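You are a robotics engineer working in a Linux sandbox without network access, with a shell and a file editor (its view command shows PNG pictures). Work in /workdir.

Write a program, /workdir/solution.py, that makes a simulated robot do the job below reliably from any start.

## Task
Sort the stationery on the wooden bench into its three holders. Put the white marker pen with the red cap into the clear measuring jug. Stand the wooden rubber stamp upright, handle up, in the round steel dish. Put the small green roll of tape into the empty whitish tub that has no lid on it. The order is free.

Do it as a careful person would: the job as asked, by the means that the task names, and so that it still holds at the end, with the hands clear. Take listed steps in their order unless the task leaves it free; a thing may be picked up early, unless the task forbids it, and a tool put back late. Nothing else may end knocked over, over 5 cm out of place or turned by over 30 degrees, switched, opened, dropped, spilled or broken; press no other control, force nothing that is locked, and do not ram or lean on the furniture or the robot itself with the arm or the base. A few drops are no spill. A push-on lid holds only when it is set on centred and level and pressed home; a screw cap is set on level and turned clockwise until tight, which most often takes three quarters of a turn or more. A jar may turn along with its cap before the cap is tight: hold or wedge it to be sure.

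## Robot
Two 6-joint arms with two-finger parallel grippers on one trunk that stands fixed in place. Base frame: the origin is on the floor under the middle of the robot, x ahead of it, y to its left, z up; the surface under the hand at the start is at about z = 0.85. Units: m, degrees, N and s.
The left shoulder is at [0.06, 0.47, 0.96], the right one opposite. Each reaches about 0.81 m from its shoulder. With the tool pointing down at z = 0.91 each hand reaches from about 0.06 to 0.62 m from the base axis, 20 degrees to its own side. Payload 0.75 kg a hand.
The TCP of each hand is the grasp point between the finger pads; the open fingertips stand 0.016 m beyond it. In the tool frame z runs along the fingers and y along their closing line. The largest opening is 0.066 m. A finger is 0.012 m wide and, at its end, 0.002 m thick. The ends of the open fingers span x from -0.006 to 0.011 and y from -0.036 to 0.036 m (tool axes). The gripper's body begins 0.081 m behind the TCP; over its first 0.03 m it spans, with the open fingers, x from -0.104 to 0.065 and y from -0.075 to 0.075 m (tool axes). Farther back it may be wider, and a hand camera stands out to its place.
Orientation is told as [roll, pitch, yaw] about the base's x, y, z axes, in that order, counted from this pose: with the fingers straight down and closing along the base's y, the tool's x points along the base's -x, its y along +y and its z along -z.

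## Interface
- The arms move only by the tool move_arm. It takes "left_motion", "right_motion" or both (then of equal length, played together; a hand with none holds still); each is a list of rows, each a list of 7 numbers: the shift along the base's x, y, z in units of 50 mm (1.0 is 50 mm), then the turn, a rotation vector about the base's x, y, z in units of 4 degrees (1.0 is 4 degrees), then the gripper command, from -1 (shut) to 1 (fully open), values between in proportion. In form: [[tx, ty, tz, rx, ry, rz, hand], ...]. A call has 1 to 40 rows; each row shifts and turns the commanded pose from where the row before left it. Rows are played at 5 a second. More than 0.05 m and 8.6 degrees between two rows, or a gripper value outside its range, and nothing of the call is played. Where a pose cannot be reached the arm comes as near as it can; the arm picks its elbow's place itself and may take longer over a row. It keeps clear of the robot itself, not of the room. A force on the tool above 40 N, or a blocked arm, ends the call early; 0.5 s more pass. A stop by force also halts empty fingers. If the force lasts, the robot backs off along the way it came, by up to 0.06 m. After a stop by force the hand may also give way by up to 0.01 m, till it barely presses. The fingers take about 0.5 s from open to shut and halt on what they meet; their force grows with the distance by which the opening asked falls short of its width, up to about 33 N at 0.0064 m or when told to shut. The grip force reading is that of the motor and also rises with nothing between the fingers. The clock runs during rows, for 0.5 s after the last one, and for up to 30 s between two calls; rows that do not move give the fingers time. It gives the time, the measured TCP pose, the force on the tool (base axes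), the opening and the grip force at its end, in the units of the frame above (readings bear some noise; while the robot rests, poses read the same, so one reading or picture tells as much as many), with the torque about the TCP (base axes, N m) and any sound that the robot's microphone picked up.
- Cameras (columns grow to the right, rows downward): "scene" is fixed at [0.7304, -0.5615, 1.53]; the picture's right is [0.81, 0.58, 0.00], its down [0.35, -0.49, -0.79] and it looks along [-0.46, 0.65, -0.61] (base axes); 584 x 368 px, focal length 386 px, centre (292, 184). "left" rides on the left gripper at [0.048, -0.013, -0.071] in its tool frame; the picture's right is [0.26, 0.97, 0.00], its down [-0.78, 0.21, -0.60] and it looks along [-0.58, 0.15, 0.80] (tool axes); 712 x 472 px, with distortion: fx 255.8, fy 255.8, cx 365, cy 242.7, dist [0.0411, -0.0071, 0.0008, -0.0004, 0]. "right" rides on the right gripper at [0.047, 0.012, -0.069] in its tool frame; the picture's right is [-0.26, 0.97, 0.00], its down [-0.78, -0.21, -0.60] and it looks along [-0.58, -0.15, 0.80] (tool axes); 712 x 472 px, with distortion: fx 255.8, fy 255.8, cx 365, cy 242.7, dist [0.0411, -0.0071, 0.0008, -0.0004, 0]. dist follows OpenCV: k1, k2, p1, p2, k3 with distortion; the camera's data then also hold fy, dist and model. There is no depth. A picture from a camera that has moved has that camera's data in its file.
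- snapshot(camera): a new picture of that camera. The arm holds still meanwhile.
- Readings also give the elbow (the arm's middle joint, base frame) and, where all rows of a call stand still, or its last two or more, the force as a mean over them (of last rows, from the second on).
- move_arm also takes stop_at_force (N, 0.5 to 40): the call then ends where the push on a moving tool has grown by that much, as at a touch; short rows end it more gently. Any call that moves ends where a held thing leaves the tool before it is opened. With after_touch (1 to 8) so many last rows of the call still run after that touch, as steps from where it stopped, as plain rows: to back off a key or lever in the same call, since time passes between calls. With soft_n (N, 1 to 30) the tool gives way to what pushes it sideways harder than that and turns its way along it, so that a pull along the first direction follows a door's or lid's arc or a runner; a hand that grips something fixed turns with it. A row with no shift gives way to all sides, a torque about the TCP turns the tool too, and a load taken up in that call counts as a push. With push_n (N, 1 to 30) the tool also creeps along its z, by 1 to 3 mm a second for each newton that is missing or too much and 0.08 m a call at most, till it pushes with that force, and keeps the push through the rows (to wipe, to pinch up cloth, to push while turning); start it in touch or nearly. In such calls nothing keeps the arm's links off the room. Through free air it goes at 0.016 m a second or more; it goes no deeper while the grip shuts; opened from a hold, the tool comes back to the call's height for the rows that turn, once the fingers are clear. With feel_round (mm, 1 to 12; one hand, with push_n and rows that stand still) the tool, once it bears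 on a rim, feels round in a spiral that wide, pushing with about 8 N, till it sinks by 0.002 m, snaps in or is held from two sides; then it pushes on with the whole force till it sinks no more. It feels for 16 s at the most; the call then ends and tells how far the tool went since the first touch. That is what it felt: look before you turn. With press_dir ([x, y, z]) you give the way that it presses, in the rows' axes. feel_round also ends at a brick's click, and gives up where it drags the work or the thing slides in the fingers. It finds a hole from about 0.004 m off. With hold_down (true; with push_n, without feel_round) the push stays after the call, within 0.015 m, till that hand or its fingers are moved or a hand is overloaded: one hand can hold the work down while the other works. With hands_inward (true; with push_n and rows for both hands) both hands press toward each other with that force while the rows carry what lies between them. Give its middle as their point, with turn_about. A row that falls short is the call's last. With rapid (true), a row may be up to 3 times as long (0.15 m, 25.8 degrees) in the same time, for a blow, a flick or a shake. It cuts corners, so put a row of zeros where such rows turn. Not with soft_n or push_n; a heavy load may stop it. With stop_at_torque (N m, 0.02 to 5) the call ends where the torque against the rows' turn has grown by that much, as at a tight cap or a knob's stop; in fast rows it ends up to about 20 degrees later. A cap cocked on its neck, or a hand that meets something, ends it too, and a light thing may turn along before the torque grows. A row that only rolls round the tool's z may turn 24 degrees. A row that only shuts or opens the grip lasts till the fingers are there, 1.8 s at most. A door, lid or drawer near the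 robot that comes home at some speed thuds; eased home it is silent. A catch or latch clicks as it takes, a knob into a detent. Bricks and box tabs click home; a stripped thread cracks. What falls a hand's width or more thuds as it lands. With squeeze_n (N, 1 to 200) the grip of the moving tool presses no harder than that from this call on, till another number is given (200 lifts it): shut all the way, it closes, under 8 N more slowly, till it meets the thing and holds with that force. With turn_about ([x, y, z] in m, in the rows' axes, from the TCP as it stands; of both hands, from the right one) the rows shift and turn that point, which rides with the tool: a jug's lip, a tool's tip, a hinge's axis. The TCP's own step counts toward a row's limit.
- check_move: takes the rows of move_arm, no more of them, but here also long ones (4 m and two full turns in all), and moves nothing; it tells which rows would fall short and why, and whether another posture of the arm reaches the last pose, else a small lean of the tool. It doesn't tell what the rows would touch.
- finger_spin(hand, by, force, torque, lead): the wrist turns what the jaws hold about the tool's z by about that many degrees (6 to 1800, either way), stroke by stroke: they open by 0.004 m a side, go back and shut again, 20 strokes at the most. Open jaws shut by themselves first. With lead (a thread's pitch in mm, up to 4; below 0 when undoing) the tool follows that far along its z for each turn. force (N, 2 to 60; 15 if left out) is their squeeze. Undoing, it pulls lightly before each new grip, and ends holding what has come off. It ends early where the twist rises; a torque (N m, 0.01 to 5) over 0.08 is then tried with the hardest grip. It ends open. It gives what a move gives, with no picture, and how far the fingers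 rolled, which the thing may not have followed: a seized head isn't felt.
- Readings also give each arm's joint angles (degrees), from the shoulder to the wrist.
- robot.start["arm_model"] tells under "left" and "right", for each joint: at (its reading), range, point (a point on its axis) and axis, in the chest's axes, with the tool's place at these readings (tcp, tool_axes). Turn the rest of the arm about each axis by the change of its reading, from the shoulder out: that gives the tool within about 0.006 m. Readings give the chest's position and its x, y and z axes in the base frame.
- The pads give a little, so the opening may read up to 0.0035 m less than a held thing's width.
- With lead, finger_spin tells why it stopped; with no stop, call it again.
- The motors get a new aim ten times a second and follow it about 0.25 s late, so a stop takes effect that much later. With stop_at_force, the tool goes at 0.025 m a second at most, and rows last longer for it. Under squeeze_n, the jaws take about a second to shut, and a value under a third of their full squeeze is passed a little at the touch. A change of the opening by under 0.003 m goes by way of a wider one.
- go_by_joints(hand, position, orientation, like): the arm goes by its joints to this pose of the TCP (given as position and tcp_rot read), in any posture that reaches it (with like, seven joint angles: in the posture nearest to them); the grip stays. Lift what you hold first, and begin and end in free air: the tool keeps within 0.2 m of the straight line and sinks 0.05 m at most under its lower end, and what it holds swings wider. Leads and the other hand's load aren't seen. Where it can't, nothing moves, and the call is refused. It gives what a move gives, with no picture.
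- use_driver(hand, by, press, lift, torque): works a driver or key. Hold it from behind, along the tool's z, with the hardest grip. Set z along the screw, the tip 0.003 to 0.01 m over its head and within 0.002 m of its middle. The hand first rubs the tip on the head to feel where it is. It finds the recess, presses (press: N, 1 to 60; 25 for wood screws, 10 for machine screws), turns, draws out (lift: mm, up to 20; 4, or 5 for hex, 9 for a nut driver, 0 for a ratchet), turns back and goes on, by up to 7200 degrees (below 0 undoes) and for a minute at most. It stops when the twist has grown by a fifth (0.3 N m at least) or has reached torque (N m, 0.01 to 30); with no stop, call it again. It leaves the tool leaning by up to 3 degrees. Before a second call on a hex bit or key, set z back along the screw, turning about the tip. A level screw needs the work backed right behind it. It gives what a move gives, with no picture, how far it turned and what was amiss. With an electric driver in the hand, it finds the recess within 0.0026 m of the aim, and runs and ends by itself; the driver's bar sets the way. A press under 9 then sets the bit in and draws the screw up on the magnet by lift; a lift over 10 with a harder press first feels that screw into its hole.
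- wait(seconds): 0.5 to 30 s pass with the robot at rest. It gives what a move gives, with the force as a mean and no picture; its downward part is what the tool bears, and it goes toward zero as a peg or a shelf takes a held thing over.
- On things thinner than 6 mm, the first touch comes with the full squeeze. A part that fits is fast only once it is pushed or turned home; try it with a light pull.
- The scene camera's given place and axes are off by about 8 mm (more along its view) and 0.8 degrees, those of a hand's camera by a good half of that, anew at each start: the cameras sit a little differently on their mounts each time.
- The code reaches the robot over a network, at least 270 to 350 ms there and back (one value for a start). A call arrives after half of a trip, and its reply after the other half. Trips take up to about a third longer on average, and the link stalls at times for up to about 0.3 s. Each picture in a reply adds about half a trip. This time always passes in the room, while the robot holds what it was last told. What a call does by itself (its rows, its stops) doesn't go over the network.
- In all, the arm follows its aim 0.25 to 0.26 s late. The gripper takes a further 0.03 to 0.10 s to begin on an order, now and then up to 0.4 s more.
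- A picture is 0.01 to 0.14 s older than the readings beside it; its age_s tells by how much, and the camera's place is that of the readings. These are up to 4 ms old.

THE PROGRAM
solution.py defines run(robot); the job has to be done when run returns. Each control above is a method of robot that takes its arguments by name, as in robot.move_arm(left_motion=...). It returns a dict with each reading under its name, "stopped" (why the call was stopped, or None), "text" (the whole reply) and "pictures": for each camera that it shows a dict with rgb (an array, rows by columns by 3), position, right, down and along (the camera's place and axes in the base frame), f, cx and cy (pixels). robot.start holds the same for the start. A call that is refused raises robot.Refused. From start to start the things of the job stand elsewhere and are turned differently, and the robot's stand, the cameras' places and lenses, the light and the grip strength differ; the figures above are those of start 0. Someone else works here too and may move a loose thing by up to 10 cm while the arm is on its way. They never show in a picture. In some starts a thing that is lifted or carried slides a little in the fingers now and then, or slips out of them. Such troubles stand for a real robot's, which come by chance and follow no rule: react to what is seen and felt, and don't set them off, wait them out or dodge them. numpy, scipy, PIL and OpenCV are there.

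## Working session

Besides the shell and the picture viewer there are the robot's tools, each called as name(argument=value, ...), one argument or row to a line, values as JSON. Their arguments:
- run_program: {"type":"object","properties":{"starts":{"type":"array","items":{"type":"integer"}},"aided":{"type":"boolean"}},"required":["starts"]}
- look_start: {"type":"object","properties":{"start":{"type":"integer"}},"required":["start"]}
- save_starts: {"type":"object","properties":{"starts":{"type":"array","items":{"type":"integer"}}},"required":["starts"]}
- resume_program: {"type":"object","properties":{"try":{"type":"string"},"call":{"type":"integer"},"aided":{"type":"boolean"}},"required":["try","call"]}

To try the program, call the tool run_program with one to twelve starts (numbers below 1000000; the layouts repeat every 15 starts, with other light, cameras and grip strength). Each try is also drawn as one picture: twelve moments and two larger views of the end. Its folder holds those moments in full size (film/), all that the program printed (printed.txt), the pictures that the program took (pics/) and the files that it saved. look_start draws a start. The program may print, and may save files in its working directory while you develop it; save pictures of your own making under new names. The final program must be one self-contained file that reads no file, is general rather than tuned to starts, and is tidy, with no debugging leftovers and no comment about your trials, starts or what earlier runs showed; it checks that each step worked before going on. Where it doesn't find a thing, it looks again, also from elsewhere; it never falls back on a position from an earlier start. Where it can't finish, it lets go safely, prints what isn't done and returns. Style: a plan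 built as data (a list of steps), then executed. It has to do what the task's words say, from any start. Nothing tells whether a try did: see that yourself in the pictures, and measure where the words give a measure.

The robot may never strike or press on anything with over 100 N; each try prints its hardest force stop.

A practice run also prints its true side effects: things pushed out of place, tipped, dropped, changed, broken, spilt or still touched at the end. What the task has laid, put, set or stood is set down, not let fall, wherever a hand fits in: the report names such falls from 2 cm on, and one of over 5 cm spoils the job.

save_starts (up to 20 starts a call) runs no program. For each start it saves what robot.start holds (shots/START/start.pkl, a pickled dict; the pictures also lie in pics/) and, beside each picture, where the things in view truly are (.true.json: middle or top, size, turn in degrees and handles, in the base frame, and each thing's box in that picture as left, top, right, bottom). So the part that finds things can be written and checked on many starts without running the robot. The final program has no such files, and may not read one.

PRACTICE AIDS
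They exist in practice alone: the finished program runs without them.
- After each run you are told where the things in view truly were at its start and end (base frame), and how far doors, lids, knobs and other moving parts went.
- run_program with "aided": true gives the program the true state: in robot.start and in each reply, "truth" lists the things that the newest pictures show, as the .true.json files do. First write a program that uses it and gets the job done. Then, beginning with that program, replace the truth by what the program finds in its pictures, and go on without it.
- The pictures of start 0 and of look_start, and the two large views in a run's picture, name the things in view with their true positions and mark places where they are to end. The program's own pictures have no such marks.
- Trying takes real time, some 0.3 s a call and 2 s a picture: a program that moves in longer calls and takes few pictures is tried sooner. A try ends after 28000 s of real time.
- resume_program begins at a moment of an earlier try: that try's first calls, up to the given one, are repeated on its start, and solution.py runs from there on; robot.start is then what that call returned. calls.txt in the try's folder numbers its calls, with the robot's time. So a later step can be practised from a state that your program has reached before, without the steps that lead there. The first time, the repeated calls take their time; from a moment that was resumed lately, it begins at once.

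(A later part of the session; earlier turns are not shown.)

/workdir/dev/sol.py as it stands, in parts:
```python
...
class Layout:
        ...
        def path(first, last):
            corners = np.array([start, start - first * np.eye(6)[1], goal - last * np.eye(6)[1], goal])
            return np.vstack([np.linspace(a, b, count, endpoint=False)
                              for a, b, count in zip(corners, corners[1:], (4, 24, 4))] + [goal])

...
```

```bash
cd /workdir && cat parts/50_arm.py; cat parts/60_work.py | head -260
```

```text
# ---------------------------------------------------------------- moving the arms

class Arm:
    """Moves one arm through its joint angles, making up for the friction in them."""

    def __init__(self, robot, hand, calibration):
        self.robot, self.hand, self.calibration = robot, hand, calibration
        self.nominal = calibration.nominal[hand]
        self.grip = 1.0
        self.take(robot.start)
        self.command = self.joints

    def take(self, reply):
        self.joints = np.array(reply[self.hand + "_joint angles"])[Kinematics.MOVING] * DEG
        self.opening = reply[self.hand + "_gripper_width"]

    @property
    def kinematics(self):
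        return self.calibration.arm(self.hand)

    @property
    def tool(self):
        return self.kinematics.forward(self.joints)

    def slack(self, joints):
        """How far friction leaves each reading above its command: after turning up, and after turning down."""
        reach = np.hypot(*(self.nominal.links(joints)[1] - self.nominal.shoulder)[:2])
        return np.array([[-0.15, 0.3, 0.0, -0.2, -0.25, -0.2],
                         [0.15, 0.5 + 4.4 * reach, 0.3 + 1.3 * reach, 0.2, 0.25, 0.2]]) * DEG

    def play(self, commands):
        """Command these joint angles, one row each."""
        poses = self.nominal.forward(np.vstack([self.command, commands]))
        steps = np.hstack([np.diff(poses[:, :3, 3], axis=0) / 0.05,
                           rotation_between(poses[:-1], poses[1:]) / (4 * DEG)])
        rows = []
        for step in steps:
            parts = int(max(np.linalg.norm(step[:3]) / 0.95, np.linalg.norm(step[3:]) / 2.1)) + 1
            rows += [[*(step / parts).tolist(), self.grip]] * parts
        for first in range(0, len(rows), 40):
            reply = self.robot.move_arm(**{self.hand + "_motion": rows[first:first + 40]})
            self.take(reply)
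            if reply["stopped"]:
                self.command = self.joints - self.slack(self.joints).mean(0)
                raise Trouble(f"the {self.hand} arm stopped: {reply['stopped']}")
        self.command = commands[-1]

    def glide(self, path, speed):
        """Follow a path of joint angles at about this speed, easing in and out."""
        path = np.vstack([self.joints, path])
        lengths = np.maximum(np.linalg.norm(np.diff(self.nominal.forward(path)[:, :3, 3], axis=0), axis=1),
                             0.2 * abs(np.diff(path, axis=0)).max(1))
        way = np.concatenate([[0], np.cumsum(lengths + 1e-9)])
        count = int(5 * way[-1] / speed) + 3
        pace = np.minimum(np.minimum(np.arange(1, count + 1), np.arange(count, 0, -1) - 0.5), 3)
        marks = way[-1] * np.concatenate([[0], np.cumsum(pace)]) / pace.sum()
        aims = np.column_stack([np.interp(marks, way, column) for column in path.T])
        commands = [self.command]
        for before, aim in zip(aims, aims[1:]):
            high, low = aim - self.slack(aim)
            commands.append(np.where(aim > before + 1e-4, high,
                                     np.where(aim < before - 1e-4, low, np.clip(commands[-1], low, high))))
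        self.play(np.array(commands[1:]))
        high, low = self.joints - self.slack(self.joints)
        last, went = aims[-1] - aims[-4], self.joints - aims[0]
        self.command = np.where((last > 1e-3) & (went > 0.003), high,
                                np.where((last < -1e-3) & (went < -0.003), low, np.clip(self.command, low, high)))

    def follow(self, tools, speed=0.06):
        """Take the tool through these poses on straight lines."""
        tools = [self.tool, *tools]
        joints, room = self.kinematics.inverse(np.vstack([line(a, b, 7)[1:] for a, b in zip(tools, tools[1:])]))
        if room.min() < -0.06 or abs(np.diff(np.vstack([self.joints, joints]), axis=0)).max() > 30 * DEG:
            raise Trouble(f"the {self.hand} arm cannot follow a straight way")
        self.glide(joints, speed)

    def set_opening(self, opening):
        self.grip = float(np.clip(2 * opening / FULL_OPENING - 1, -1, 1))
        self.play(np.array([self.command] * 3))


# ---------------------------------------------------------------- the work

@dataclass(eq=False)
class Job:
    """A thing and the vessel that it goes into."""

    thing: Shape
    vessel: Shape
    rest: np.ndarray      # the thing's pose on the vessel's floor
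    lean: float           # how far the tool may lean as it brings the thing; with none it has to stand upright
    least_score: float    # of its outline, to count as seen in the vessel

    def __str__(self):
        return f"the {self.thing.name} into the {self.vessel.name}"

    def berth(self, layout):
        vessel = self.vessel
        (foot, _), (mouth, _), half = vessel.shells[0]
        return Berth(layout.frames[vessel][:3, 3] + UP * vessel.floor, vessel.top - vessel.floor,
                     (foot - half, mouth - half), self.thing.centre(self.rest)[2],
                     self.lean, None if self.lean else np.eye(3))


@dataclass
class Load:
    """A thing as a hand holds it, or is to hold it."""

    arm: Arm
    job: Job
    hold: Hold
    held: np.ndarray    # the thing's pose in the tool's frame

    @property
    def thing(self):
        return self.job.thing


# Poses as x, y, z and, in degrees, the heading, lean and roll of the fingers.
PARKED = {"left": (0.36, 0.48, 1.22, -70, 55, 180), "right": (0.36, -0.48, 1.22, 70, 55, 180)}
SURVEY = {
    "left": [(0.45, 0.5, 1.16, 30, 40, 165), (0.4, 0.25, 1.2, 15, 40, 165), (0.3, 0.05, 1.12, -105, 10, 90),
             (0.45, 0.45, 1.16, -75, 40, 150), (0.5, 0.4, 1.2, -45, 30, 180), (0.4, 0.65, 1.24, -30, 40, -150)],
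    "right": [(0.5, -0.15, 1.2, 15, 40, 165), (0.4, -0.2, 1.24, -15, 40, -165), (0.35, -0.45, 1.16, 75, 20, 30),
              (0.35, -0.25, 1.16, -45, 40, 150), (0.55, -0.35, 1.16, 75, 40, -120), (0.35, -0.05, 1.2, 60, 40, -150)]}
SURVEY_SHIFTS = [(0, 0, 0, 0, 0, 0), (-0.04, 0.05, 0, 0, 5, 0), (-0.03, -0.05, 0, 0, 5, 0)]    # one for each tour
DETOUR = 14.0    # the cost of laying a thing down on the way to take a new grip


class Worker:
    """The robot at its bench, and what it knows about the things there."""

    def __init__(self, robot):
        self.robot = robot
        self.calibration = Calibration(robot.start)
        self.arms = {hand: Arm(robot, hand, self.calibration) for hand in HANDS}
        self.layout = Layout()
        self.wood = {}          # the bench's tint in each camera
        self.spots = np.zeros((0, 3))    # where a thing can be laid down
        self.shifts = cycle(SURVEY_SHIFTS)
        self.load = None
        self.way_out = None     # an arm that is down among the things, and its way back up
        self.doubtful = set()   # things that are not quite where the layout has them
        self.faint = set()      # things that were missed once in this move, and need not be missed again
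        self.expected = set(VESSELS)    # things that must be on the bench, so that a faint sighting will do
        self.sorted = {}        # things that were seen in their vessels
        self.checked = set()    # those of them that nothing can have disturbed since

    # ---- moving

    def travel(self, arm, goal):
        """Take an arm to a posture, over whatever stands between."""
        loaded = self.load and self.load.arm is arm
        corners = carried(self.load.held, self.load.thing.corners) if loaded else np.zeros((0, 3))
        if abs(goal - arm.joints).max() > 2.5 * DEG:
            arm.glide(self.layout.route(arm.kinematics, arm.joints, goal, round(arm.opening, 3), corners),
                      0.12 if loaded else 0.18)

    def go_to(self, arm, place):
        self.travel(arm, arm.nominal.inverse(pose(place[:3], tool_axes(*np.radians(place[3:]))))[0])

    def park(self, but=None):
        for hand, arm in self.arms.items():
            if arm is not but:
                self.go_to(arm, PARKED[hand])

    def descend(self, arm, way, needed):
        """Go down a way, given from its lower end, and stay there if nothing has changed meanwhile."""
        self.way_out = arm, way
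        arm.follow(way[::-1])
        if self.watch(needed):
            return True
        self.back_out()
        return False

    def back_out(self):
        if self.way_out:
            (arm, way), self.way_out = self.way_out, None
            arm.follow([tool for tool in way[:-1] if tool[2, 3] > arm.tool[2, 3] + 0.008] + [way[-1]])

    # ---- looking

    def photograph(self, camera):
        picture = self.robot.snapshot(camera=camera)["pictures"][camera]
        view = View(picture, camera, {hand: (arm.joints, arm.opening) for hand, arm in self.arms.items()})
        self.calibration.place(view)
        return view

    def sight(self, view):
        parts = [part for hand, (joints, opening) in view.arms.items()
                 for part in robot_parts(self.calibration.arm(hand), joints, opening, hand == view.camera)]
        return Sight(view, self.wood[view.camera], parts)

    def past_load(self, sight):
        """A picture without what the hand holds."""
        if not self.load:
            return sight
        tool = self.load.arm.kinematics.forward(sight.view.arms[self.load.arm.hand][0])
        return sight.without(covered(sight.view, self.load.thing.solids(tool @ self.load.held)))

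    def tour(self):
        """Pictures of the whole bench from all cameras."""
        self.park()
        views, shift = [], next(self.shifts)
        for hand, arm in self.arms.items():
            for place in SURVEY[hand]:
                self.go_to(arm, np.add(place, shift))
                views.append(self.photograph(hand))
            self.park()
        return views + [self.photograph("scene")]

    def look_round(self, spot):
        """Pictures of a spot from above and from two sides, taken by the nearer hand."""
        arm = min(self.arms.values(), key=lambda arm: np.linalg.norm(arm.nominal.shoulder - spot))
        self.park(but=arm)
        views, target = [], np.append(spot[:2], BENCH_Z + 0.06)
        for joints in self.layout.viewpoints(arm.kinematics, target, 0.29 if self.load else 0.2):
            self.travel(arm, joints)
            views.append(self.photograph(arm.hand))
        return [self.past_load(self.sight(view)) for view in views + [self.photograph("scene")]]

    def update(self, shape, frame):
        """Note a thing's new pose; a vessel takes along what it holds."""
        for thing, vessel in self.sorted.items():
            if vessel is shape:
                self.layout.frames[thing] = shifted(self.layout.frames[thing], (frame - self.layout.frames[shape])[:3, 3])
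        self.layout.frames[shape] = frame

    def watch(self, needed=None):
        """Look from where the cameras are. Tells whether all things are about where they were."""
        sights = [self.sight(self.photograph(camera)) for camera in ("scene", *HANDS)]
        steady = True
        if self.load:
            load, tool = self.load, self.load.arm.tool
            if load.arm.opening < 0.005:
                raise Trouble(f"the {load.thing.name} has slipped out")
            found = in_the_fingers(load.thing, load.held, tool, unblocked(sights, self.layout, load.thing, tool[:3, 3]))
            steady = distance_between(load.thing, found.frame, tool @ load.held) < 0.008
            load.held = np.linalg.inv(tool) @ found.frame
        sights = [self.past_load(sight) for sight in sights]
        for shape, frame in list(self.layout.frames.items()):
            if shape in self.sorted:
                continue
            found = track(shape, sights, self.layout)
            seen = found.merit > shape.least_score
            moved = seen and distance_between(shape, found.frame, frame) > (0.012 if shape is needed else 0.016)
            absent = found.seen > 0.6 and found.score < 0.4 * shape.least_score and shape in (needed, *VESSELS)
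            if moved or seen and shape is needed:
                self.update(shape, found.frame)
            if moved or absent and shape not in self.faint:
                self.doubtful.add(shape)
            if absent:
                self.faint.add(shape)
        return steady and not self.doubtful

    def settle_doubts(self):
        """Take a close look at each thing that has been moved, or was seen but faintly."""
        while self.doubtful:
            shape = self.doubtful.pop()
            self.checked.clear()
            found = track(shape, self.look_round(self.layout.frames[shape][:3, 3]), self.layout)
            if found.merit > shape.least_score * (0.7 if shape in self.expected else 1):
                self.update(shape, found.frame)
            elif shape in THINGS:
                del self.layout.frames[shape]
                self.expected.add(shape)
            else:
                raise Trouble(f"the {shape.name} is gone from its place")

    def take_stock(self, sights):
        """Find all vessels, and all things that lie on the bench."""
        self.doubtful.clear()
        for shape in VESSELS + THINGS:
            if shape in self.sorted or self.load and self.load.thing is shape:
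                continue
            found = find_on_bench(shape, sights, self.layout)
            in_vessel = shape in THINGS and self.layout.vessel_at(shape.centre(found.frame))
            if found.merit > 0.55 * shape.least_score and not in_vessel:
                self.update(shape, found.frame)
                if found.merit < shape.least_score * (1.4 if shape in THINGS else 1):
                    self.doubtful.add(shape)
            elif shape in THINGS:
                self.layout.frames.pop(shape, None)

    def calibrate(self):
        """Calibrate the robot on pictures of the bench, and find the things in them."""
        views = self.tour()
        for view in views:
            self.calibration.add(view)
        if self.calibration.solve() > 1 or min(map(self.calibration.tied_pictures, HANDS)) < 3:
            raise Trouble("the pictures of the bench do not agree")
        for view in views:
            self.calibration.place(view)
        self.wood = {camera: wood_tint([view for view in views if view.camera == camera])
                     for camera in ("scene", *HANDS)}
        sights = [self.sight(view) for view in views]
        self.take_stock(sights)
        self.spots = bare_spots(sights, self.layout)

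    def look_into(self, vessel, job):
        """Look for a job's thing in a vessel, and note whether it is where it belongs."""
        sights = self.look_round(self.layout.frames[vessel][:3, 3])
        found = track(vessel, sights, self.layout)
        if found.merit > 0.7 * vessel.least_score:
            self.update(vessel, found.frame)
        found = find_in(vessel, job.thing, sights, self.layout)
        self.sorted.pop(job.thing, None)
        self.checked.discard(job.thing)
        self.layout.frames.pop(job.thing, None)
        if found.merit > job.least_score:
            self.layout.frames[job.thing] = found.frame
            if vessel is job.vessel and (job.lean or found.frame[2, 2] > np.cos(20 * DEG)):
                self.sorted[job.thing] = vessel
                self.checked.add(job.thing)

    # ---- choosing

    def release(self, load, near=None):
        """The best way for a load into its vessel."""
        return self.layout.without(load.thing).release(
            load.arm.kinematics, load.thing, load.held, load.hold.loose, load.job.berth(self.layout), near)

    def grasp(self, arm, job, hold):
        """The cost of taking a thing where it is with a hold, and the load that this gives."""
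        costs = self.layout.grasp_costs(arm.kinematics, self.layout.frames[job.thing] @ hold.grips, hold.wide)
        return costs.min() + hold.cost, Load(arm, job, hold, np.linalg.inv(hold.grips[costs.argmin()]))

    def whereabouts(self, thing):
        return (self.load.arm.tool if self.load else self.layout.frames[thing])[:3, 3]

    def free_spots(self, thing):
        """Some bare spots of the bench with no other thing near, the nearest first."""
        spots = self.spots[self.layout.without(thing).room(self.spots + UP * 0.03, 0.1) > 0.09]
        spots = spots[::len(spots) // 14 + 1]
        return spots[np.argsort(np.linalg.norm(spots - self.whereabouts(thing), axis=1))]

    def stopovers(self, job):
        """Poses for a thing on free spots of the bench, and what it costs to take it on from each."""
        layout, thing = self.layout.without(job.thing), job.thing
```

```bash
cd /workdir && cat parts/60_work.py | tail -n +261; cat parts/40_plan.py
```

```text
        places = pose(self.free_spots(thing)[:, None, None], turn(2, np.arange(8) * 45 * DEG)[:, None])
        frames = (places @ np.array(thing.rests)).reshape(-1, 4, 4)
        loads = [Load(arm, job, hold, np.linalg.inv(hold.grips[0]))
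                 for arm in self.arms.values() for hold in HOLDS[thing] if hold.cost < SPARE]
        endings = sorted(((self.release(load).cost + load.hold.cost, load) for load in loads), key=itemgetter(0))
        onward = np.full(len(frames), BARRED)
        for cost, load in endings:
            for grip in load.hold.grips[::3]:
                dear = onward > cost + 3
                if dear.any():
                    onward[dear] = np.minimum(onward[dear], cost + layout.grasp_costs(
                        load.arm.kinematics, frames[dear] @ grip, load.hold.wide))
        onward += 5 * np.linalg.norm(frames[:, :2, 3] - self.whereabouts(thing)[:2], axis=1)
        return (frames[:, None] @ thing.twins).reshape(-1, 4, 4), onward.repeat(len(thing.twins))

    def stopover(self, load, frames, onward):
        """The cost of laying a load down in the best of these poses and of going on, and that pose."""
        costs = self.layout.without(load.thing).grasp_costs(
            load.arm.kinematics, frames @ np.linalg.inv(load.held), load.hold.loose)
        return min(zip(np.where(costs < BARRED, costs + onward, np.inf), frames),
                   key=itemgetter(0), default=(np.inf, None))

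    def choose(self, job):
        """The best grip on a thing, be it one that takes it to its vessel by way of a stopover."""
        grasps, least, best = [], BARRED, None
        for hold, arm in product(HOLDS[job.thing], self.arms.values()):
            if hold.cost < least:
                cost, load = self.grasp(arm, job, hold)
                if cost < least:
                    grasps.append((cost, load))
                    least, best = min((least, best), (cost + self.release(load).cost, load), key=itemgetter(0))
        grasps = [(cost + DETOUR, load) for cost, load in grasps if cost + DETOUR < least]
        stopovers = grasps and self.stopovers(job)
        for cost, load in grasps:
            least, best = min((least, best), (cost + self.stopover(load, *stopovers)[0], load), key=itemgetter(0))
        if not best:
            raise Trouble(f"no hand can take {job}")
        return best

    def needs_new_grip(self):
        """Whether the load is better laid down and taken again than brought to its vessel as it is held."""
        cost = self.release(self.load).cost
        if DETOUR < cost < BARRED:
            return cost > DETOUR + self.stopover(self.load, *self.stopovers(self.load.job))[0]
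        return cost >= BARRED

    # ---- handling

    def pick_up(self, job):
        """Grip a thing, lift it, and see how it sits in the fingers."""
        thing = job.thing
        self.faint.clear()
        for _ in range(6):
            self.settle_doubts()
            if thing not in self.layout.frames:
                raise Trouble(f"the {thing.name} is not found")
            load = self.choose(job)
            arm, grip = load.arm, np.linalg.inv(load.held)
            self.park(but=arm)
            arm.set_opening(load.hold.wide)
            self.travel(arm, arm.kinematics.inverse(self.layout.hover(self.layout.frames[thing] @ grip))[0])
            if self.watch(thing):
                grasp = self.layout.frames[thing] @ grip
                if self.descend(arm, [grasp, self.layout.hover(grasp)], thing):
                    break
        else:
            raise Trouble(f"the {thing.name} does not keep still")
        frame = self.layout.frames[thing]
        arm.set_opening(0)
        if abs(arm.opening - load.hold.width) > 0.006:
            arm.set_opening(load.hold.wide)
            raise Trouble(f"the fingers did not get hold of the {thing.name}")
        held = np.linalg.inv(arm.tool) @ frame
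        load.held = shifted(held, [0, (load.held - held)[1, 3], 0])
        self.load = load
        self.expected.discard(thing)
        del self.layout.frames[thing]
        vessel = self.layout.vessel_at(thing.centre(frame))
        self.way_out = arm, [shifted(arm.tool, UP * (0.05 + (vessel.top - 0.03 if vessel else 0)))]
        self.back_out()
        self.watch()

    def set_down(self, plan, vessel=None):
        """Bring the load down along a release that is planned anew after each look, and let go."""
        load, arm, release = self.load, self.load.arm, None
        self.faint.clear()
        for _ in range(7):
            self.settle_doubts()
            release = plan(release)
            self.park(but=arm)
            self.travel(arm, arm.kinematics.inverse(release.way[-1])[0])
            if self.watch(vessel):
                release = plan(release)
                step = np.linalg.inv(arm.tool) @ release.way[-1]
                in_place = np.linalg.norm(step[:3, 3]) < 0.04 and np.trace(step[:3, :3]) > 2.8
                if in_place and self.descend(arm, release.way, vessel):
                    break
        else:
            raise Trouble(f"the {load.thing.name} cannot be brought down steadily")
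        self.layout.frames[load.thing], self.load = arm.tool @ load.held, None
        arm.set_opening(load.hold.loose)
        self.back_out()
        arm.set_opening(FULL_OPENING)

    def put_in(self):
        """Set the load down in its vessel, and see that it rests there."""
        load, job = self.load, self.load.job

        def plan(last):
            releases = [self.release(load, last.values)] if last else []
            if not last or releases[0].cost > last.cost + 2:
                releases.append(self.release(load))
            release = min(releases, key=attrgetter("cost"))
            if release.cost >= BARRED:
                raise Trouble(f"this grip does not take {job}")
            return release

        self.set_down(plan, job.vessel)
        self.look_into(job.vessel, job)
        if job.thing not in self.sorted:
            raise Trouble(f"the {job.thing.name} is not seen to rest properly in the {job.vessel.name}")

    def lay_down(self):
        """Lay the load on the bench: where it is best taken on, else in any attitude."""
        load, thing = self.load, self.load.thing
        stopovers = self.stopovers(load.job)

        def plan(_):
            cost, frame = self.stopover(load, *stopovers)
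            if np.isfinite(cost):
                low = shifted(frame, UP * 0.001) @ np.linalg.inv(load.held)
                return Release(np.array([low, shifted(low, UP * 0.05)]), cost)
            for spot in self.free_spots(thing):
                release = self.layout.release(load.arm.kinematics, thing, load.held, load.hold.loose,
                                              Berth(spot, 0.005, (0.085, 0.085), 0.01, 55 * DEG))
                if release.cost < BARRED:
                    return release
            raise Trouble(f"there is no place to lay the {thing.name} down")

        self.set_down(plan)
        self.doubtful.add(thing)
        self.expected.add(thing)

    # ---- steps

    def sort(self, job):
        """Bring a thing into its vessel, unless it is there."""
        if self.load and self.load.job is not job:
            self.lay_down()
        self.settle_doubts()
        if job.vessel not in self.layout.frames:
            raise Trouble(f"the {job.vessel.name} is not found")
        if job.thing in self.sorted and job.thing not in self.checked:
            self.look_into(job.vessel, job)
            if job.thing not in self.sorted:
                raise Trouble(f"the {job.thing.name} no longer rests properly in the {job.vessel.name}")
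        for vessel in sorted(VESSELS, key=lambda vessel: vessel is not job.vessel):
            if not self.load and job.thing not in self.layout.frames and vessel in self.layout.frames:
                self.look_into(vessel, job)
        for _ in range(3):
            if job.thing in self.sorted:
                break
            if not self.load:
                self.pick_up(job)
            if self.needs_new_grip():
                self.lay_down()
            else:
                self.put_in()
        if job.thing not in self.sorted:
            raise Trouble(f"no grip takes {job}")

    def stand_back(self):
        """Empty the hands, take them clear, and see whether anything has been moved."""
        if self.load:
            self.lay_down()
        self.park()
        if self.wood and not self.watch():
            self.settle_doubts()
            self.park()

    def recover(self):
        """After a failed step: get clear of the things, and find out anew where they are."""
        self.checked.clear()
        if self.load:
            with suppress(Trouble):
                self.load.arm.set_opening(0)
            if self.load.arm.opening < 0.005:
                self.load = None
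        self.back_out()
        for arm in self.arms.values():
            if not (self.load and self.load.arm is arm):
                arm.set_opening(FULL_OPENING)
        if self.wood:
            self.take_stock([self.past_load(self.sight(view)) for view in self.tour()])


# ---------------------------------------------------------------- the plan

JOBS = [Job(STAMP, DISH, pose(), 0, 0.16),
        Job(TAPE, TUB, pose(), 35 * DEG, 0.25),
        Job(MARKER, JUG, MARKER.leanings[0], 55 * DEG, 0.2)]

# Each step is a method of the worker and its arguments. The second round makes good what failed or was disturbed.
ROUND = [(Worker.sort, job) for job in JOBS] + [(Worker.stand_back,)]
PLAN = [(Worker.calibrate,)] + 2 * ROUND
ATTEMPTS = 3


def run(robot):
    worker, failed = Worker(robot), False
    for step, *arguments in PLAN:
        for _ in range(ATTEMPTS):
            try:
                if failed:
                    worker.recover()
                step(worker, *arguments)
            except Exception as trouble:    # whatever stops one step, the rest of the plan goes on
                print(step.__name__, *arguments, "failed:", trouble)
                failed = True
            else:
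                failed = False
                break
    for job in JOBS:
        print("Done:" if job.thing in worker.checked else
              "Not confirmed:" if job.thing in worker.sorted else "Not done:", job)


# ---------------------------------------------------------------- planning grasps and releases

@dataclass(eq=False)
class Hold:
    """One way to grip a thing."""

    grips: np.ndarray   # the poses that the tool may take for it, in the thing's frame
    width: float        # between the shut fingers
    wide: float         # opening on the way to the thing
    loose: float        # opening that lets it go
    cost: float = 0.0


def gripping(point, tilts, depth, rolled=0, sides=24):
    """Tool poses that have a point of a thing so far beyond their TCP, from several sides of its axis.

    The tool comes down that axis, is tilted about its closing line and rolled about the thing's x (degrees).
    """
    tools = pose(point, turn(0, rolled * DEG) @ turn(1, np.radians(tilts)) @ TOOL_DOWN) @ pose((0, 0, -depth))
    return (pose(axes=turn(2, np.arange(sides) * 2 * np.pi / sides))[:, None] @ tools).reshape(-1, 4, 4)


def either_way(*values):
    return [sign * value for sign in (-1, 1) for value in values]


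SPARE = 8.0    # the cost of a hold that is meant for tight places
ALL_TILTS = either_way(*range(30, 160, 10))
HOLDS = {
    # By the cap or the tail; by the barrel; anywhere, with the fingers barely opened.
    MARKER: [Hold(gripping((0, 0, along), tilt, 0.0105, rolled), 0.018, 0.05, 0.03, cost)
             for along, rolled, cost in ((0.042, 0, 0), (-0.042, 180, 0.7)) for tilt in either_way(55, 65, 75)]
            + [Hold(gripping((0, 0, along), tilt, 0.0105), 0.018, 0.044, 0.03, 0.7)
               for along in either_way(0.025) for tilt in either_way(65, 90, 115)]
            + [Hold(gripping((0, 0, along), ALL_TILTS, 0.0105), 0.018, 0.03, 0.028, SPARE)
               for along in (-0.052, 0, 0.056)],
    # By the knob; by the neck; by an end of the block, across its width or its height.
    STAMP: [Hold(gripping((0, 0, 0.065), tilt, 0.003), 0.03, 0.064, 0.052)
            for tilt in (-115, -90, -65, -55, -45, -30, -15, 0, 15, 30, 60, 90, 115)]
           + [Hold(gripping((0, 0, 0.065), ALL_TILTS, 0.006), 0.03, 0.046, 0.044, SPARE),
              Hold(gripping((0, 0, 0.035), either_way(*range(62, 110, 9)), 0.0105), 0.015, 0.036, 0.036, SPARE)]
           + [Hold(gripping((end * 0.016, 0, 0.011), end * np.arange(70, 165, 5), 0.003, sides=2),
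                   0.03, 0.052, 0.044, SPARE) for end in (-1, 1)]
           + [Hold(gripping((end, 0, 0.01), range(-50, 51, 5), 0.005, rolled, sides=2), 0.02, 0.036, 0.032, SPARE)
              for end in either_way(0.021) for rolled in either_way(90)],
    # By the ring's wall; across its faces when it stands on edge.
    TAPE: [Hold(gripping((0, side, 0.012), tilt, 0.0105), 0.0135, 0.036, 0.023, abs(tilt) / 40)
           for side in either_way(0.0243) for tilt in (-30, -15, 0, 15)]
          + [Hold(gripping((0, -side * 0.02, 0.0095), tilt, 0.003, side * 90), 0.019, 0.04, 0.029, abs(tilt) / 10)
             for side in (-1, 1) for tilt in range(-40, 41, 20)],
}


@dataclass
class Berth:
    """Where a thing is to be set down."""

    floor: np.ndarray   # the middle of it
    rim: float          # height of the wall round it
    radii: tuple        # of that wall, at the floor and at the rim
    settled: float      # height of the thing's middle once it has come to rest
    lean: float = 0.0   # how far the tool may lean, if the thing may arrive in any attitude
    axes: np.ndarray = None    # else the thing's axes, but for a turn about the vertical

    def room(self, points):
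        """How far points keep inside the wall, as if it went on upward."""
        x, y, z = np.moveaxis(points - self.floor, -1, 0)
        return np.interp(z, (0, self.rim), self.radii) - np.hypot(x, y)


@dataclass
class Release:
    way: np.ndarray     # tool poses, from where the thing is let go up to clear of the rim
    cost: float
    values: np.ndarray = None    # of the search that found it


def crowding(clearance):
    """The cost of the points' clearances (last axis); it rises steeply toward a touch."""
    short = (np.maximum(0.01 - clearance, 0) / 0.004) ** 2
    return short.max(-1) + 0.01 * short.sum(-1) + BARRED * (clearance.min(-1) < 0.002)


def strain(joints, room):
    """The cost of ways (first axis) that near the joints' limits, stretch the elbow or twist the wrist."""
    room, stretch = room.min(0), np.maximum(1 - joints[..., 2].min(0), 0)
    return ((np.maximum(0.12 - room, 0) / 0.08)**2 + BARRED * (room < 0) + 3 * stretch**2
            + 0.07 * joints[0, :, 3]**2 + 0.02 * joints[0, :, 5]**2)


class Layout:
    """Where the things stand, and the moves that keep clear of them."""

    HOVER = 0.07

    def __init__(self, frames=()):
        self.frames = dict(frames)

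    def without(self, shape):
        return Layout((other, frame) for other, frame in self.frames.items() if other is not shape)

    def room(self, points, reach=0.03):
        """Distances of points from the nearest thing, up to reach."""
        room = np.full(points.shape[:-1], reach)
        for shape, frame in self.frames.items():
            corners = carried(frame, shape.corners)
            low, high = corners.min(0) - reach, corners.max(0) + reach
            near = points[..., 2] < high[2]
            for axis in (0, 1):
                near &= (points[..., axis] > low[axis]) & (points[..., axis] < high[axis])
            if near.any():
                room[near] = np.minimum(room[near], shape.distance((points[near] - frame[:3, 3]) @ frame[:3, :3]))
        return room

    def clearance(self, arm, joints, opening):
        """Clearances of points all over an arm; its body also keeps above the tools lying on the bench."""
        elbow, wrist, tool = arm.links(joints)
        tips = carried(tool, fingers(opening))
        body = carried(tool, HAND_POINTS)
        limb = elbow[..., None, :] + np.linspace(0, 1, 12)[:, None] * (wrist - elbow)[..., None, :]
        upper_arm = np.linalg.norm(body[..., ::8, :2] - arm.shoulder[:2], axis=-1) - 0.085
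        return np.concatenate([
            np.minimum(self.room(tips), 4 * (tips[..., 2] - BENCH_Z) + 0.008),
            np.minimum(self.room(body, 0.035) - 0.005, (body[..., 2] - BENCH_Z - 0.01) / 3),
            np.minimum(self.room(limb, 0.08), limb[..., 2] - BENCH_Z) - ARM_RADIUS, upper_arm], -1)

    def hover(self, grasp):
        return grasp @ pose((0, 0, -self.HOVER))

    def vessel_at(self, point):
        return next((vessel for vessel in VESSELS
                     if vessel in self.frames and vessel.contains(self.frames[vessel], point)), None)

    def grasp_costs(self, arm, grasps, opening):
        """What it costs to come down to each of these tool poses and to lift from it."""
        joints, room = arm.inverse(np.stack([grasps, grasps @ pose((0, 0, -0.03)), self.hover(grasps),
                                             shifted(grasps, UP * 0.05)]))
        costs = strain(joints, room)
        costs += BARRED * ((abs(joints - joints[0]).max((0, 2)) > 40 * DEG) | (grasps[:, 2, 2] > -0.3))
        able = costs < BARRED
        if able.any():
            costs[able] += crowding(np.hstack(self.clearance(arm, joints[:, able], opening)))
        return costs

    def release(self, arm, shape, held, opening, berth, near=None):
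        """The best way to bring a held thing down into a berth, searched afresh or near earlier values."""
        corners, grip = shape.corners - shape.middle, np.linalg.inv(held @ pose(shape.middle))
        axes = TOOL_DOWN @ held[:3, :3] if berth.axes is None else berth.axes
        across = unit(np.cross(berth.floor - arm.shoulder, UP))
        stations = np.array([0, 0.25, 0.5, 0.75, 1])[:, None, None]

        def ways(tries):
            """A try: shift on the floor, drop, lean, turn about the vertical, and further lean on the way up."""
            drop, turned = abs(tries[:, 2]), turn(2, tries[:, 5])
            leaning = Rotation.from_rotvec(tries[:, 3:6] * [berth.lean, berth.lean, 0]).as_matrix() @ axes
            height = drop - (leaning[:, 2] @ corners.T).min(1)
            low = pose(berth.floor, turned) @ pose(np.column_stack([tries[:, :2], height]), leaning)
            rise = np.maximum(berth.rim + 0.025 - drop, 0.03)[:, None] * UP
            bow = Rotation.from_rotvec((stations**2 * tries[:, 6:] * across).reshape(-1, 3)).as_matrix()
            return pose(low[:, :3, 3] + stations * rise, bow.reshape(5, -1, 3, 3) @ low[:, :3, :3]), height

        def cost(tries):
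            frames, height = ways(tries)
            tools = frames @ grip
            joints, room = arm.inverse(tools)
            fall = np.maximum(height - berth.settled, 0)
            costs = (strain(joints, room) + BARRED * (abs(np.diff(joints, axis=0)).max((0, 2)) > 25 * DEG)
                     + (fall / (0.014 if berth.lean else 0.003))**2 + (tries[:, 2] / 0.02)**2
                     + 0.1 * (tries[:, 3:5]**2).sum(1) + ((tries[:, :2] / 0.03)**2).sum(1)**2 + 3 * tries[:, 6]**2)
            able = costs < max(BARRED, np.quantile(costs, 0.3))
            costs[able] += crowding(np.hstack([self.clearance(arm, joints[0, able], opening),
                                               *self.room(carried(tools[1:4, able], fingers(opening)[::2])),
                                               *berth.room(carried(frames[1:, able], corners[::2])),
                                               berth.room(carried(frames[0, able], corners)) + 0.001]))
            return np.where(able, costs, costs + 10 * BARRED)

        spread = np.array([0.006, 0.006, 0.007, 0.3, 0.3, 0.3, 0.1]) * (1 if near is None else 0.3)
        if near is None:
            tries = np.random.default_rng(0).uniform(-1, 1, (1200, 7)) * [0.02, 0.02, 0.06, 1, 1, np.pi, 0.25]
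            tries[:, 6] += 0.25
            near = tries[np.argmin(cost(tries))]
        values, least = search(cost, near, spread, rounds=18, count=80)
        return Release(ways(values[None])[0][:, 0] @ grip, least, values)

    def route(self, arm, start, goal, opening, load):
        """Joints on a way between two postures, raised at the shoulder as far as the things below demand."""
        def path(first, last):
            corners = np.array([start, start - first * np.eye(6)[1], goal - last * np.eye(6)[1], goal])
            return np.vstack([np.linspace(a, b, count, endpoint=False)
                              for a, b, count in zip(corners, corners[1:], (4, 24, 4))] + [goal])

        def cost(joints):
            tools = arm.forward(joints)
            low = carried(tools, np.vstack([fingers(opening)[::4], load]))
            clearance = np.hstack([self.clearance(arm, joints, opening), self.room(low), low[..., 2] - BENCH_Z - 0.035])
            shifts = np.gradient(tools[:, :3, 3], axis=0)
            steps = np.linalg.norm(shifts, axis=1) + 0.1 * abs(np.gradient(joints, axis=0)).max(1)
            short = np.maximum(0.025 - clearance.min(1), 0)
            below = np.maximum(BENCH_Z + JUG.top + 0.03 - tools[:, 2, 3], 0)
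            return (steps @ (1 + (short / 0.004)**2 + BARRED * (short > 0.02))
                    + np.hypot(*shifts.T[:2]) @ (below / 0.04)**2 + BARRED * (joints[:, 1].min() < arm.limits[1, 0]))

        rises = np.array([0, 7, 15, 25, 38]) * DEG
        return min((path(first, last) for first in rises for last in rises), key=cost)

    def viewpoints(self, arm, target, distance, count=3):
        """Postures in which the hand's camera sees a spot: the steepest first, then from other sides."""
        heading, lean, roll = np.mgrid[0:360:30, 0:60:15, 0:360:30].reshape(3, -1) * DEG
        tools = pose(target, tool_axes(heading, lean, roll)) @ pose((0, 0, -distance))
        joints, room = arm.inverse(tools)
        able = (room > 0.12) & (abs(joints[:, 3]) < 80 * DEG) & (abs(joints[:, 5]) < 110 * DEG)
        able[able] = self.clearance(arm, joints[able], FULL_OPENING).min(-1) > 0.025
        joints, ways = joints[able], tools[able, :3, 2]
        appeal, chosen = -ways[:, 2] - 0.003 * (joints[:, [3, 5]]**2).sum(1), []
        for _ in range(min(count, len(joints))):
            chosen.append(appeal.argmax())
            appeal = np.linalg.norm(ways[:, None] - ways[chosen], axis=-1).min(1)
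        return joints[chosen]
```

```bash
cd /workdir && cat dev/l2.py && cat tmp/c16.py && ls runs/018_start47 runs/018_start47/pics | head -70; ls shots | head -50
```

```text
from ld import *
SHAPES=VESSELS+THINGS;BY={s.name:s for s in SHAPES}
class Run:
    def __init__(s,run):
        s.LOG,s.NOTES=pickle.load(open(f'/workdir/runs/{run}/log.pkl','rb'))
        s.cal=Calibration(s.LOG[0][2]);s.cal.values=[n[1] for n in s.NOTES if n[0]=='cal'][-1]
        s.wood=[n[1] for n in s.NOTES if n[0]=='wood'][-1];s.V={}
        for n in s.NOTES:
            if n[0]=='view':
                v=View.__new__(View);v.__dict__.update(n[2]);v.truth=n[4];s.cal.place(v);s.V[n[1]]=v
        s.states={n[1]:(Layout({BY[k]:f for k,f in n[2].items()}),n[3] and (n[3][0],BY[n[3][1]],n[3][2])) for n in s.NOTES if n[0]=='state'}
    def sight(s,i):
        v=s.V[i];return Sight(v,s.wood[v.camera],[p for h,(q,o) in v.arms.items() for p in robot_parts(s.cal.arm(h),q,o,h==v.camera)])
    def watch(s,call):
        """call = number in the trace line"""
        L,load=s.states[call+1];S=[s.sight(call+k) for k in(1,2,3)]
        tool=load and s.cal.arm(load[0]).forward(S[0].view.arms[load[0]][0])
        return L,load,tool,S
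    def truth(s,S): return {NAMES[t['name']]:t for x in S for t in x.view.truth or [] if t['name'] in NAMES}
def crop(im,uv,half,size=420):
    x,y=np.round(uv).astype(int);im=cv2.copyMakeBorder(im,1000,1000,1000,1000,cv2.BORDER_CONSTANT)
    x=np.clip(x,-500,1200);y=np.clip(y,-500,900)
    return cv2.resize(im[1000+y-half:1000+y+half,1000+x-half:1000+x+half],(size,size),interpolation=cv2.INTER_CUBIC)
def zoom(s,items,p,r=.07,size=420,im=None,mask=True):
    v=s.view;half=int(np.clip(r*v.focal/np.linalg.norm(p-v.eye),20,240));c=np.round(v.project(p));im=(v.rgb if im is None else im).copy()
    if mask: im[...,2]=np.where(s.free>0,im[...,2],140)
    im=crop(im,c,half,size);k=size/2/half
    for (sh,T),col in zip(items,[(0,255,255),(255,0,255),(255,255,0),(0,255,0)]*3):
        for _,P,n in outlines(sh,T,v):
            for u in (v.project(P)-c+half+.5)*k-.5: cv2.circle(im,tuple(np.round(np.clip(u,-1e4,1e4)*8).astype(int)),12,col,-1,cv2.LINE_AA,3)
    return im
def grey(a): return np.dstack([np.uint8(np.clip(a,0,1)*255)]*3)
class Fake:
    def __init__(s,start): s.start=start
def worker(R,L):
    w=Worker(Fake(R.LOG[0][2]));w.calibration.values=R.cal.values;w.wood=R.wood;w.layout=L
    w.spots=bare_spots([R.sight(i) for i in sorted(R.V)[:13]],R.states[min(R.states)][0]);return w
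def tours(R):
    """lists of picture numbers of each tour"""
    ids=sorted(R.V);cam=''.join(R.V[i].camera[0] for i in ids);k=-1;out=[]
    while (k:=cam.find('llllllrrrrrrs',k+1))>=0: out.append(ids[k:k+13])
    return out
def rounds(R):
    for n in R.NOTES:
        if n[0]=='round':
            ids=[i for i in sorted(R.V) if i>=n[1]][:4];cut=[R.V[i].camera for i in ids].index('scene')+1
            L=Layout({BY[k]:f for k,f in n[2].items()});yield n[1],L,L.vessel_at(n[3]),ids[:cut]
def before(R,i): return R.states[max([k for k in R.states if k<i],default=min(R.states))][0]
def err(R,S,sh,T):
    t=R.truth(S).get(sh);return t and (np.round(1000*(sh.centre(T)-t['centre'])).astype(int).tolist(),t['tilt'])
def raw(run):
    LOG,NOTES=pickle.load(open(f'/workdir/runs/{run}/log.pkl','rb'));V=[]
    for n in NOTES:
        if n[0]=='view':
            v=View.__new__(View);v.__dict__.update(n[2]);v.truth=n[4];V.append(v)
    return LOG[0][2],V
import sys,time;sys.path.insert(0,'/workdir/dev')
from l2 import *
st,V=raw(sys.argv[1]);V=V[:13];c=Calibration(st)
for v in V:
    c.place(v);g=c.grain(v);c.add(v);print(v.camera[0],g and len(g[0]),end='; ')
print('\nerr',c.solve(),[c.tied_pictures(h) for h in(*HANDS,'scene')],[(t[0],t[1],len(t[2])) for t in c.ties])
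save(np.vstack([np.hstack([cv2.resize(V[i].rgb,(426,282)) for i in r]) for r in((0,1,3),(6,7,12))]))
runs/018_start47:
calls.txt
film
film.png
log.pkl
pics
printed.txt
solution.py
trace.txt

runs/018_start47/pics:
000_left.json
000_left.png
000_right.json
000_right.png
000_scene.json
000_scene.png
008_left.json
008_left.png
011_left.json
011_left.png
014_left.json
014_left.png
016_left.json
016_left.png
019_left.json
019_left.png
021_left.json
021_left.png
027_right.json
027_right.png
029_right.json
029_right.png
032_right.json
032_right.png
034_right.json
034_right.png
037_right.json
037_right.png
039_right.json
039_right.png
042_scene.json
042_scene.png
049_left.json
049_left.png
052_left.json
052_left.png
055_left.json
055_left.png
057_left.json
057_left.png
060_left.json
060_left.png
062_left.json
062_left.png
068_right.json
068_right.png
070_right.json
070_right.png
073_right.json
073_right.png
075_right.json
075_right.png
078_right.json
078_right.png
080_right.json
080_right.png
083_scene.json
083_scene.png
090_left.json
0
1
10
11
12
13
14
15
16
17
18
19
2
3
4
5
6
7
8
9
```

```bash
cd /workdir && export OMP_NUM_THREADS=1 OPENBLAS_NUM_THREADS=1 && cat > tmp/e1.py <<'E'
import glob,cv2,numpy as np,os,json
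rows=[]
seen={}
for d in sorted(glob.glob('runs/*_start*'))+sorted(glob.glob('shots/*')):
    s=int(d.split('start')[-1].split('/')[-1])
    f=[d+'/pics/000_%s.png'%c for c in('left','right','scene')]
    if not all(map(os.path.exists,f)): continue
    if s in seen: continue
    seen[s]=1
    out=[]
    for p in f:
        im=cv2.imread(p);h,w=im.shape[:2]
        out.append('%3d %3d %3d sat %.2f'%(*np.median(im.reshape(-1,3),0)[::-1],(im[...,2]>=250).mean()))
    rows.append((s,' | '.join(out)))
for s,o in sorted(rows): print(s,o)
E
python3 tmp/e1.py; cat runs/018_start47/pics/008_left.json; cat runs/018_start47/pics/000_left.json; for f in runs/018_start47/pics/*left.png; do python3 -c "
import cv2,sys,numpy as np
im=cv2.imread('$f');print('$f'[-12:],np.median(im.reshape(-1,3),0)[::-1],round((im[...,2]>=250).mean(),2),end='; ')"; done
```

```text
0 169 144 116 sat 0.09 | 107 105 101 sat 0.00 | 170 142 116 sat 0.04
1 118 108  98 sat 0.08 |  90  84  74 sat 0.00 | 173 148 109 sat 0.07
2 141 121  89 sat 0.00 | 125 120 106 sat 0.01 | 176 144 110 sat 0.07
3 151 119  87 sat 0.04 | 122 107  90 sat 0.00 | 143 110  79 sat 0.00
4 154 139 120 sat 0.01 | 139 133 127 sat 0.08 | 177 153 123 sat 0.05
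5 137 112 101 sat 0.02 | 146 126 121 sat 0.14 | 208 178 142 sat 0.20
6 155 140 115 sat 0.00 |  95  92  84 sat 0.00 | 206 181 140 sat 0.15
7 111  88  70 sat 0.00 |  85  76  67 sat 0.00 | 208 165 121 sat 0.20
8 190 166 145 sat 0.17 | 133 126 115 sat 0.00 | 114 119 117 sat 0.01
9 149 126  97 sat 0.01 |  98  92  86 sat 0.00 | 173 149 117 sat 0.03
10 195 162 127 sat 0.11 | 175 155 131 sat 0.33 | 176 146 114 sat 0.06
11 177 138 101 sat 0.06 | 159 136 103 sat 0.01 | 194 162 122 sat 0.12
12 115 101  89 sat 0.02 |  82  73  66 sat 0.00 | 181 148 115 sat 0.12
13 192 158 119 sat 0.12 | 150 134 125 sat 0.25 | 222 192 146 sat 0.25
14 144 127 115 sat 0.03 | 129 121 117 sat 0.09 | 191 168 135 sat 0.10
15 178 158 127 sat 0.00 | 125 118 103 sat 0.00 | 106 104 100 sat 0.00
16 125 108 101 sat 0.04 | 103 104 104 sat 0.01 | 165 142 114 sat 0.04
17 142 131 118 sat 0.03 | 121 125 126 sat 0.01 | 177 161 136 sat 0.02
18 114  96  78 sat 0.00 | 104  94  85 sat 0.00 | 154 122  90 sat 0.00
19 134 125 112 sat 0.02 | 112 102  97 sat 0.00 | 159 139 111 sat 0.09
20 141 116  88 sat 0.00 | 100  97  90 sat 0.00 | 165 140 112 sat 0.04
21 144 128 101 sat 0.05 |  93  92  88 sat 0.00 | 162 126  93 sat 0.00
22 148 142 132 sat 0.04 | 117 110 105 sat 0.00 | 152 126 107 sat 0.00
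23 177 149 111 sat 0.08 | 140 134 114 sat 0.00 | 156 135 111 sat 0.01
24 125 112  91 sat 0.00 | 105  96  94 sat 0.01 | 211 178 142 sat 0.21
25 204 161 120 sat 0.14 | 141 128 118 sat 0.15 | 162 133 107 sat 0.03
26 169 142 107 sat 0.00 | 146 131 115 sat 0.09 | 148 136 124 sat 0.24
27 117  96  75 sat 0.01 |  98  82  71 sat 0.00 | 152 127  98 sat 0.12
30 130 124 125 sat 0.01 | 117 112 115 sat 0.06 | 168 146 122 sat 0.00
31 127 103  88 sat 0.01 | 112 101  94 sat 0.01 | 133 115  96 sat 0.00
32 143 125 105 sat 0.06 | 148 125 104 sat 0.15 | 148 130 102 sat 0.01
33 137 122 110 sat 0.05 | 130 118 111 sat 0.10 | 215 174 134 sat 0.25
34 109 100  92 sat 0.00 | 160 155 164 sat 0.36 | 116 109  96 sat 0.00
35 147 130 101 sat 0.00 | 109  96  86 sat 0.00 | 110  94  80 sat 0.00
36 161 137 107 sat 0.04 |  85  80  72 sat 0.00 | 102  99  87 sat 0.00
37 119  99  84 sat 0.00 |  98  93  86 sat 0.00 | 163 142 115 sat 0.00
38 187 156 117 sat 0.24 | 154 142 114 sat 0.00 | 182 152 117 sat 0.02
39 177 153 125 sat 0.05 | 126 125 124 sat 0.06 | 198 181 152 sat 0.07
40 140 120 110 sat 0.11 | 130 116 108 sat 0.02 | 166 141 114 sat 0.00
41 151 123  98 sat 0.00 | 148 145 131 sat 0.01 | 182 154 125 sat 0.06
42 138 127 111 sat 0.04 | 142 136 135 sat 0.21 | 194 178 147 sat 0.00
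43 147 122  93 sat 0.00 | 106  94  87 sat 0.00 | 153 132 106 sat 0.00
44 137 125 123 sat 0.13 | 117 113 113 sat 0.09 | 189 163 137 sat 0.14
45 113  96  89 sat 0.00 | 119 108 101 sat 0.02 | 128 113  89 sat 0.00
46 123 105  92 sat 0.04 |  93  84  74 sat 0.00 | 128 119  94 sat 0.00
47 253 253 253 sat 0.60 | 111 110 110 sat 0.00 | 147 137 123 sat 0.02
48 166 128  93 sat 0.06 | 121 112  92 sat 0.00 | 179 143 105 sat 0.05
102  93  89  82 sat 0.00 |  82  81  71 sat 0.00 | 165 141 110 sat 0.14
103 179 155 126 sat 0.07 | 113 103 100 sat 0.00 | 141 120 105 sat 0.01
{"position": [0.4411, 0.4961, 1.246], "right": [0.5011, -0.8653, 0.012], "down": [-0.8629, -0.5007, -0.0684], "along": [0.0651, 0.0238, -0.9976], "f": 255.8, "cx": 365.0, "cy": 242.7, "fy": 255.8, "dist": [0.0411, -0.0071, 0.0008, -0.0004, 0], "model": "radial", "age_s": 0.027}{"position": [0.2218, 0.0918, 1.2527], "right": [-0.2566, 0.9665, 0.0114], "down": [0.7782, 0.1996, 0.5955], "along": [0.5732, 0.1616, -0.8033], "f": 255.8, "cx": 365.0, "cy": 242.7, "fy": 255.8, "dist": [0.0411, -0.0071, 0.0008, -0.0004, 0], "model": "radial", "age_s": 0.028}000_left.png [253. 253. 253.] 0.6; 008_left.png [253. 253. 252.] 0.62; 011_left.png [253. 253. 253.] 0.65; 014_left.png [253. 253. 252.] 0.6; 016_left.png [253. 253. 253.] 0.65; 019_left.png [253. 253. 253.] 0.62; 021_left.png [252. 253. 252.] 0.57; 049_left.png [253. 253. 253.] 0.63; 052_left.png [253. 253. 253.] 0.63; 055_left.png [253. 253. 252.] 0.58; 057_left.png [253. 253. 253.] 0.62; 060_left.png [253. 253. 253.] 0.6; 062_left.png [253. 253. 253.] 0.59; 090_left.png [253. 253. 252.] 0.62; 092_left.png [253. 253. 253.] 0.65; 095_left.png [253. 253. 253.] 0.62; 097_left.png [253. 253. 253.] 0.63; 099_left.png [253. 253. 253.] 0.62; 102_left.png [252. 253. 252.] 0.57; 
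```

View /workdir/runs/018_start47/pics/011_left.png

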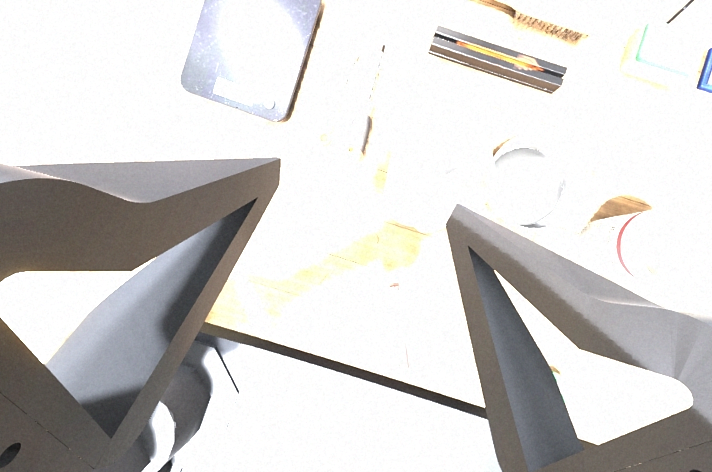

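save_starts(
  starts=[300,301,302,303,304,305,306,307,308,309,310,311,312,313,314,315,316,317,318,319],
)

```text
shots/300: start.pkl, pics/000_scene.true.json, pics/000_right.true.json, pics/000_left.true.json
shots/301: start.pkl, pics/000_scene.true.json, pics/000_right.true.json, pics/000_left.true.json
shots/302: start.pkl, pics/000_scene.true.json, pics/000_right.true.json, pics/000_left.true.json
shots/303: start.pkl, pics/000_scene.true.json, pics/000_right.true.json, pics/000_left.true.json
shots/304: start.pkl, pics/000_scene.true.json, pics/000_right.true.json, pics/000_left.true.json
shots/305: start.pkl, pics/000_scene.true.json, pics/000_right.true.json, pics/000_left.true.json
shots/306: start.pkl, pics/000_scene.true.json, pics/000_right.true.json, pics/000_left.true.json
shots/307: start.pkl, pics/000_scene.true.json, pics/000_right.true.json, pics/000_left.true.json
shots/308: start.pkl, pics/000_scene.true.json, pics/000_right.true.json, pics/000_left.true.json
shots/309: start.pkl, pics/000_scene.true.json, pics/000_right.true.json, pics/000_left.true.json
shots/310: start.pkl, pics/000_scene.true.json, pics/000_right.true.json, pics/000_left.true.json
shots/311: start.pkl, pics/000_scene.true.json, pics/000_right.true.json, pics/000_left.true.json
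shots/312: start.pkl, pics/000_scene.true.json, pics/000_right.true.json, pics/000_left.true.json
shots/313: start.pkl, pics/000_scene.true.json, pics/000_right.true.json, pics/000_left.true.json
shots/314: start.pkl, pics/000_scene.true.json, pics/000_right.true.json, pics/000_left.true.json
shots/315: start.pkl, pics/000_scene.true.json, pics/000_right.true.json, pics/000_left.true.json
shots/316: start.pkl, pics/000_scene.true.json, pics/000_right.true.json, pics/000_left.true.json
shots/317: start.pkl, pics/000_scene.true.json, pics/000_right.true.json, pics/000_left.true.json
shots/318: start.pkl, pics/000_scene.true.json, pics/000_right.true.json, pics/000_left.true.json
shots/319: start.pkl, pics/000_scene.true.json, pics/000_right.true.json, pics/000_left.true.json
```

save_starts(
  starts=[320,321,322,323,324,325,326,327,328,329,330,331,332,333,334,335,336,337,338,339],
)

```text
shots/320: start.pkl, pics/000_scene.true.json, pics/000_right.true.json, pics/000_left.true.json
shots/321: start.pkl, pics/000_scene.true.json, pics/000_right.true.json, pics/000_left.true.json
shots/322: start.pkl, pics/000_scene.true.json, pics/000_right.true.json, pics/000_left.true.json
shots/323: start.pkl, pics/000_scene.true.json, pics/000_right.true.json, pics/000_left.true.json
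shots/324: start.pkl, pics/000_scene.true.json, pics/000_right.true.json, pics/000_left.true.json
shots/325: start.pkl, pics/000_scene.true.json, pics/000_right.true.json, pics/000_left.true.json
shots/326: start.pkl, pics/000_scene.true.json, pics/000_right.true.json, pics/000_left.true.json
shots/327: start.pkl, pics/000_scene.true.json, pics/000_right.true.json, pics/000_left.true.json
shots/328: start.pkl, pics/000_scene.true.json, pics/000_right.true.json, pics/000_left.true.json
shots/329: start.pkl, pics/000_scene.true.json, pics/000_right.true.json, pics/000_left.true.json
shots/330: start.pkl, pics/000_scene.true.json, pics/000_right.true.json, pics/000_left.true.json
shots/331: start.pkl, pics/000_scene.true.json, pics/000_right.true.json, pics/000_left.true.json
shots/332: start.pkl, pics/000_scene.true.json, pics/000_right.true.json, pics/000_left.true.json
shots/333: start.pkl, pics/000_scene.true.json, pics/000_right.true.json, pics/000_left.true.json
shots/334: start.pkl, pics/000_scene.true.json, pics/000_right.true.json, pics/000_left.true.json
shots/335: start.pkl, pics/000_scene.true.json, pics/000_right.true.json, pics/000_left.true.json
shots/336: start.pkl, pics/000_scene.true.json, pics/000_right.true.json, pics/000_left.true.json
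shots/337: start.pkl, pics/000_scene.true.json, pics/000_right.true.json, pics/000_left.true.json
shots/338: start.pkl, pics/000_scene.true.json, pics/000_right.true.json, pics/000_left.true.json
shots/339: start.pkl, pics/000_scene.true.json, pics/000_right.true.json, pics/000_left.true.json
```

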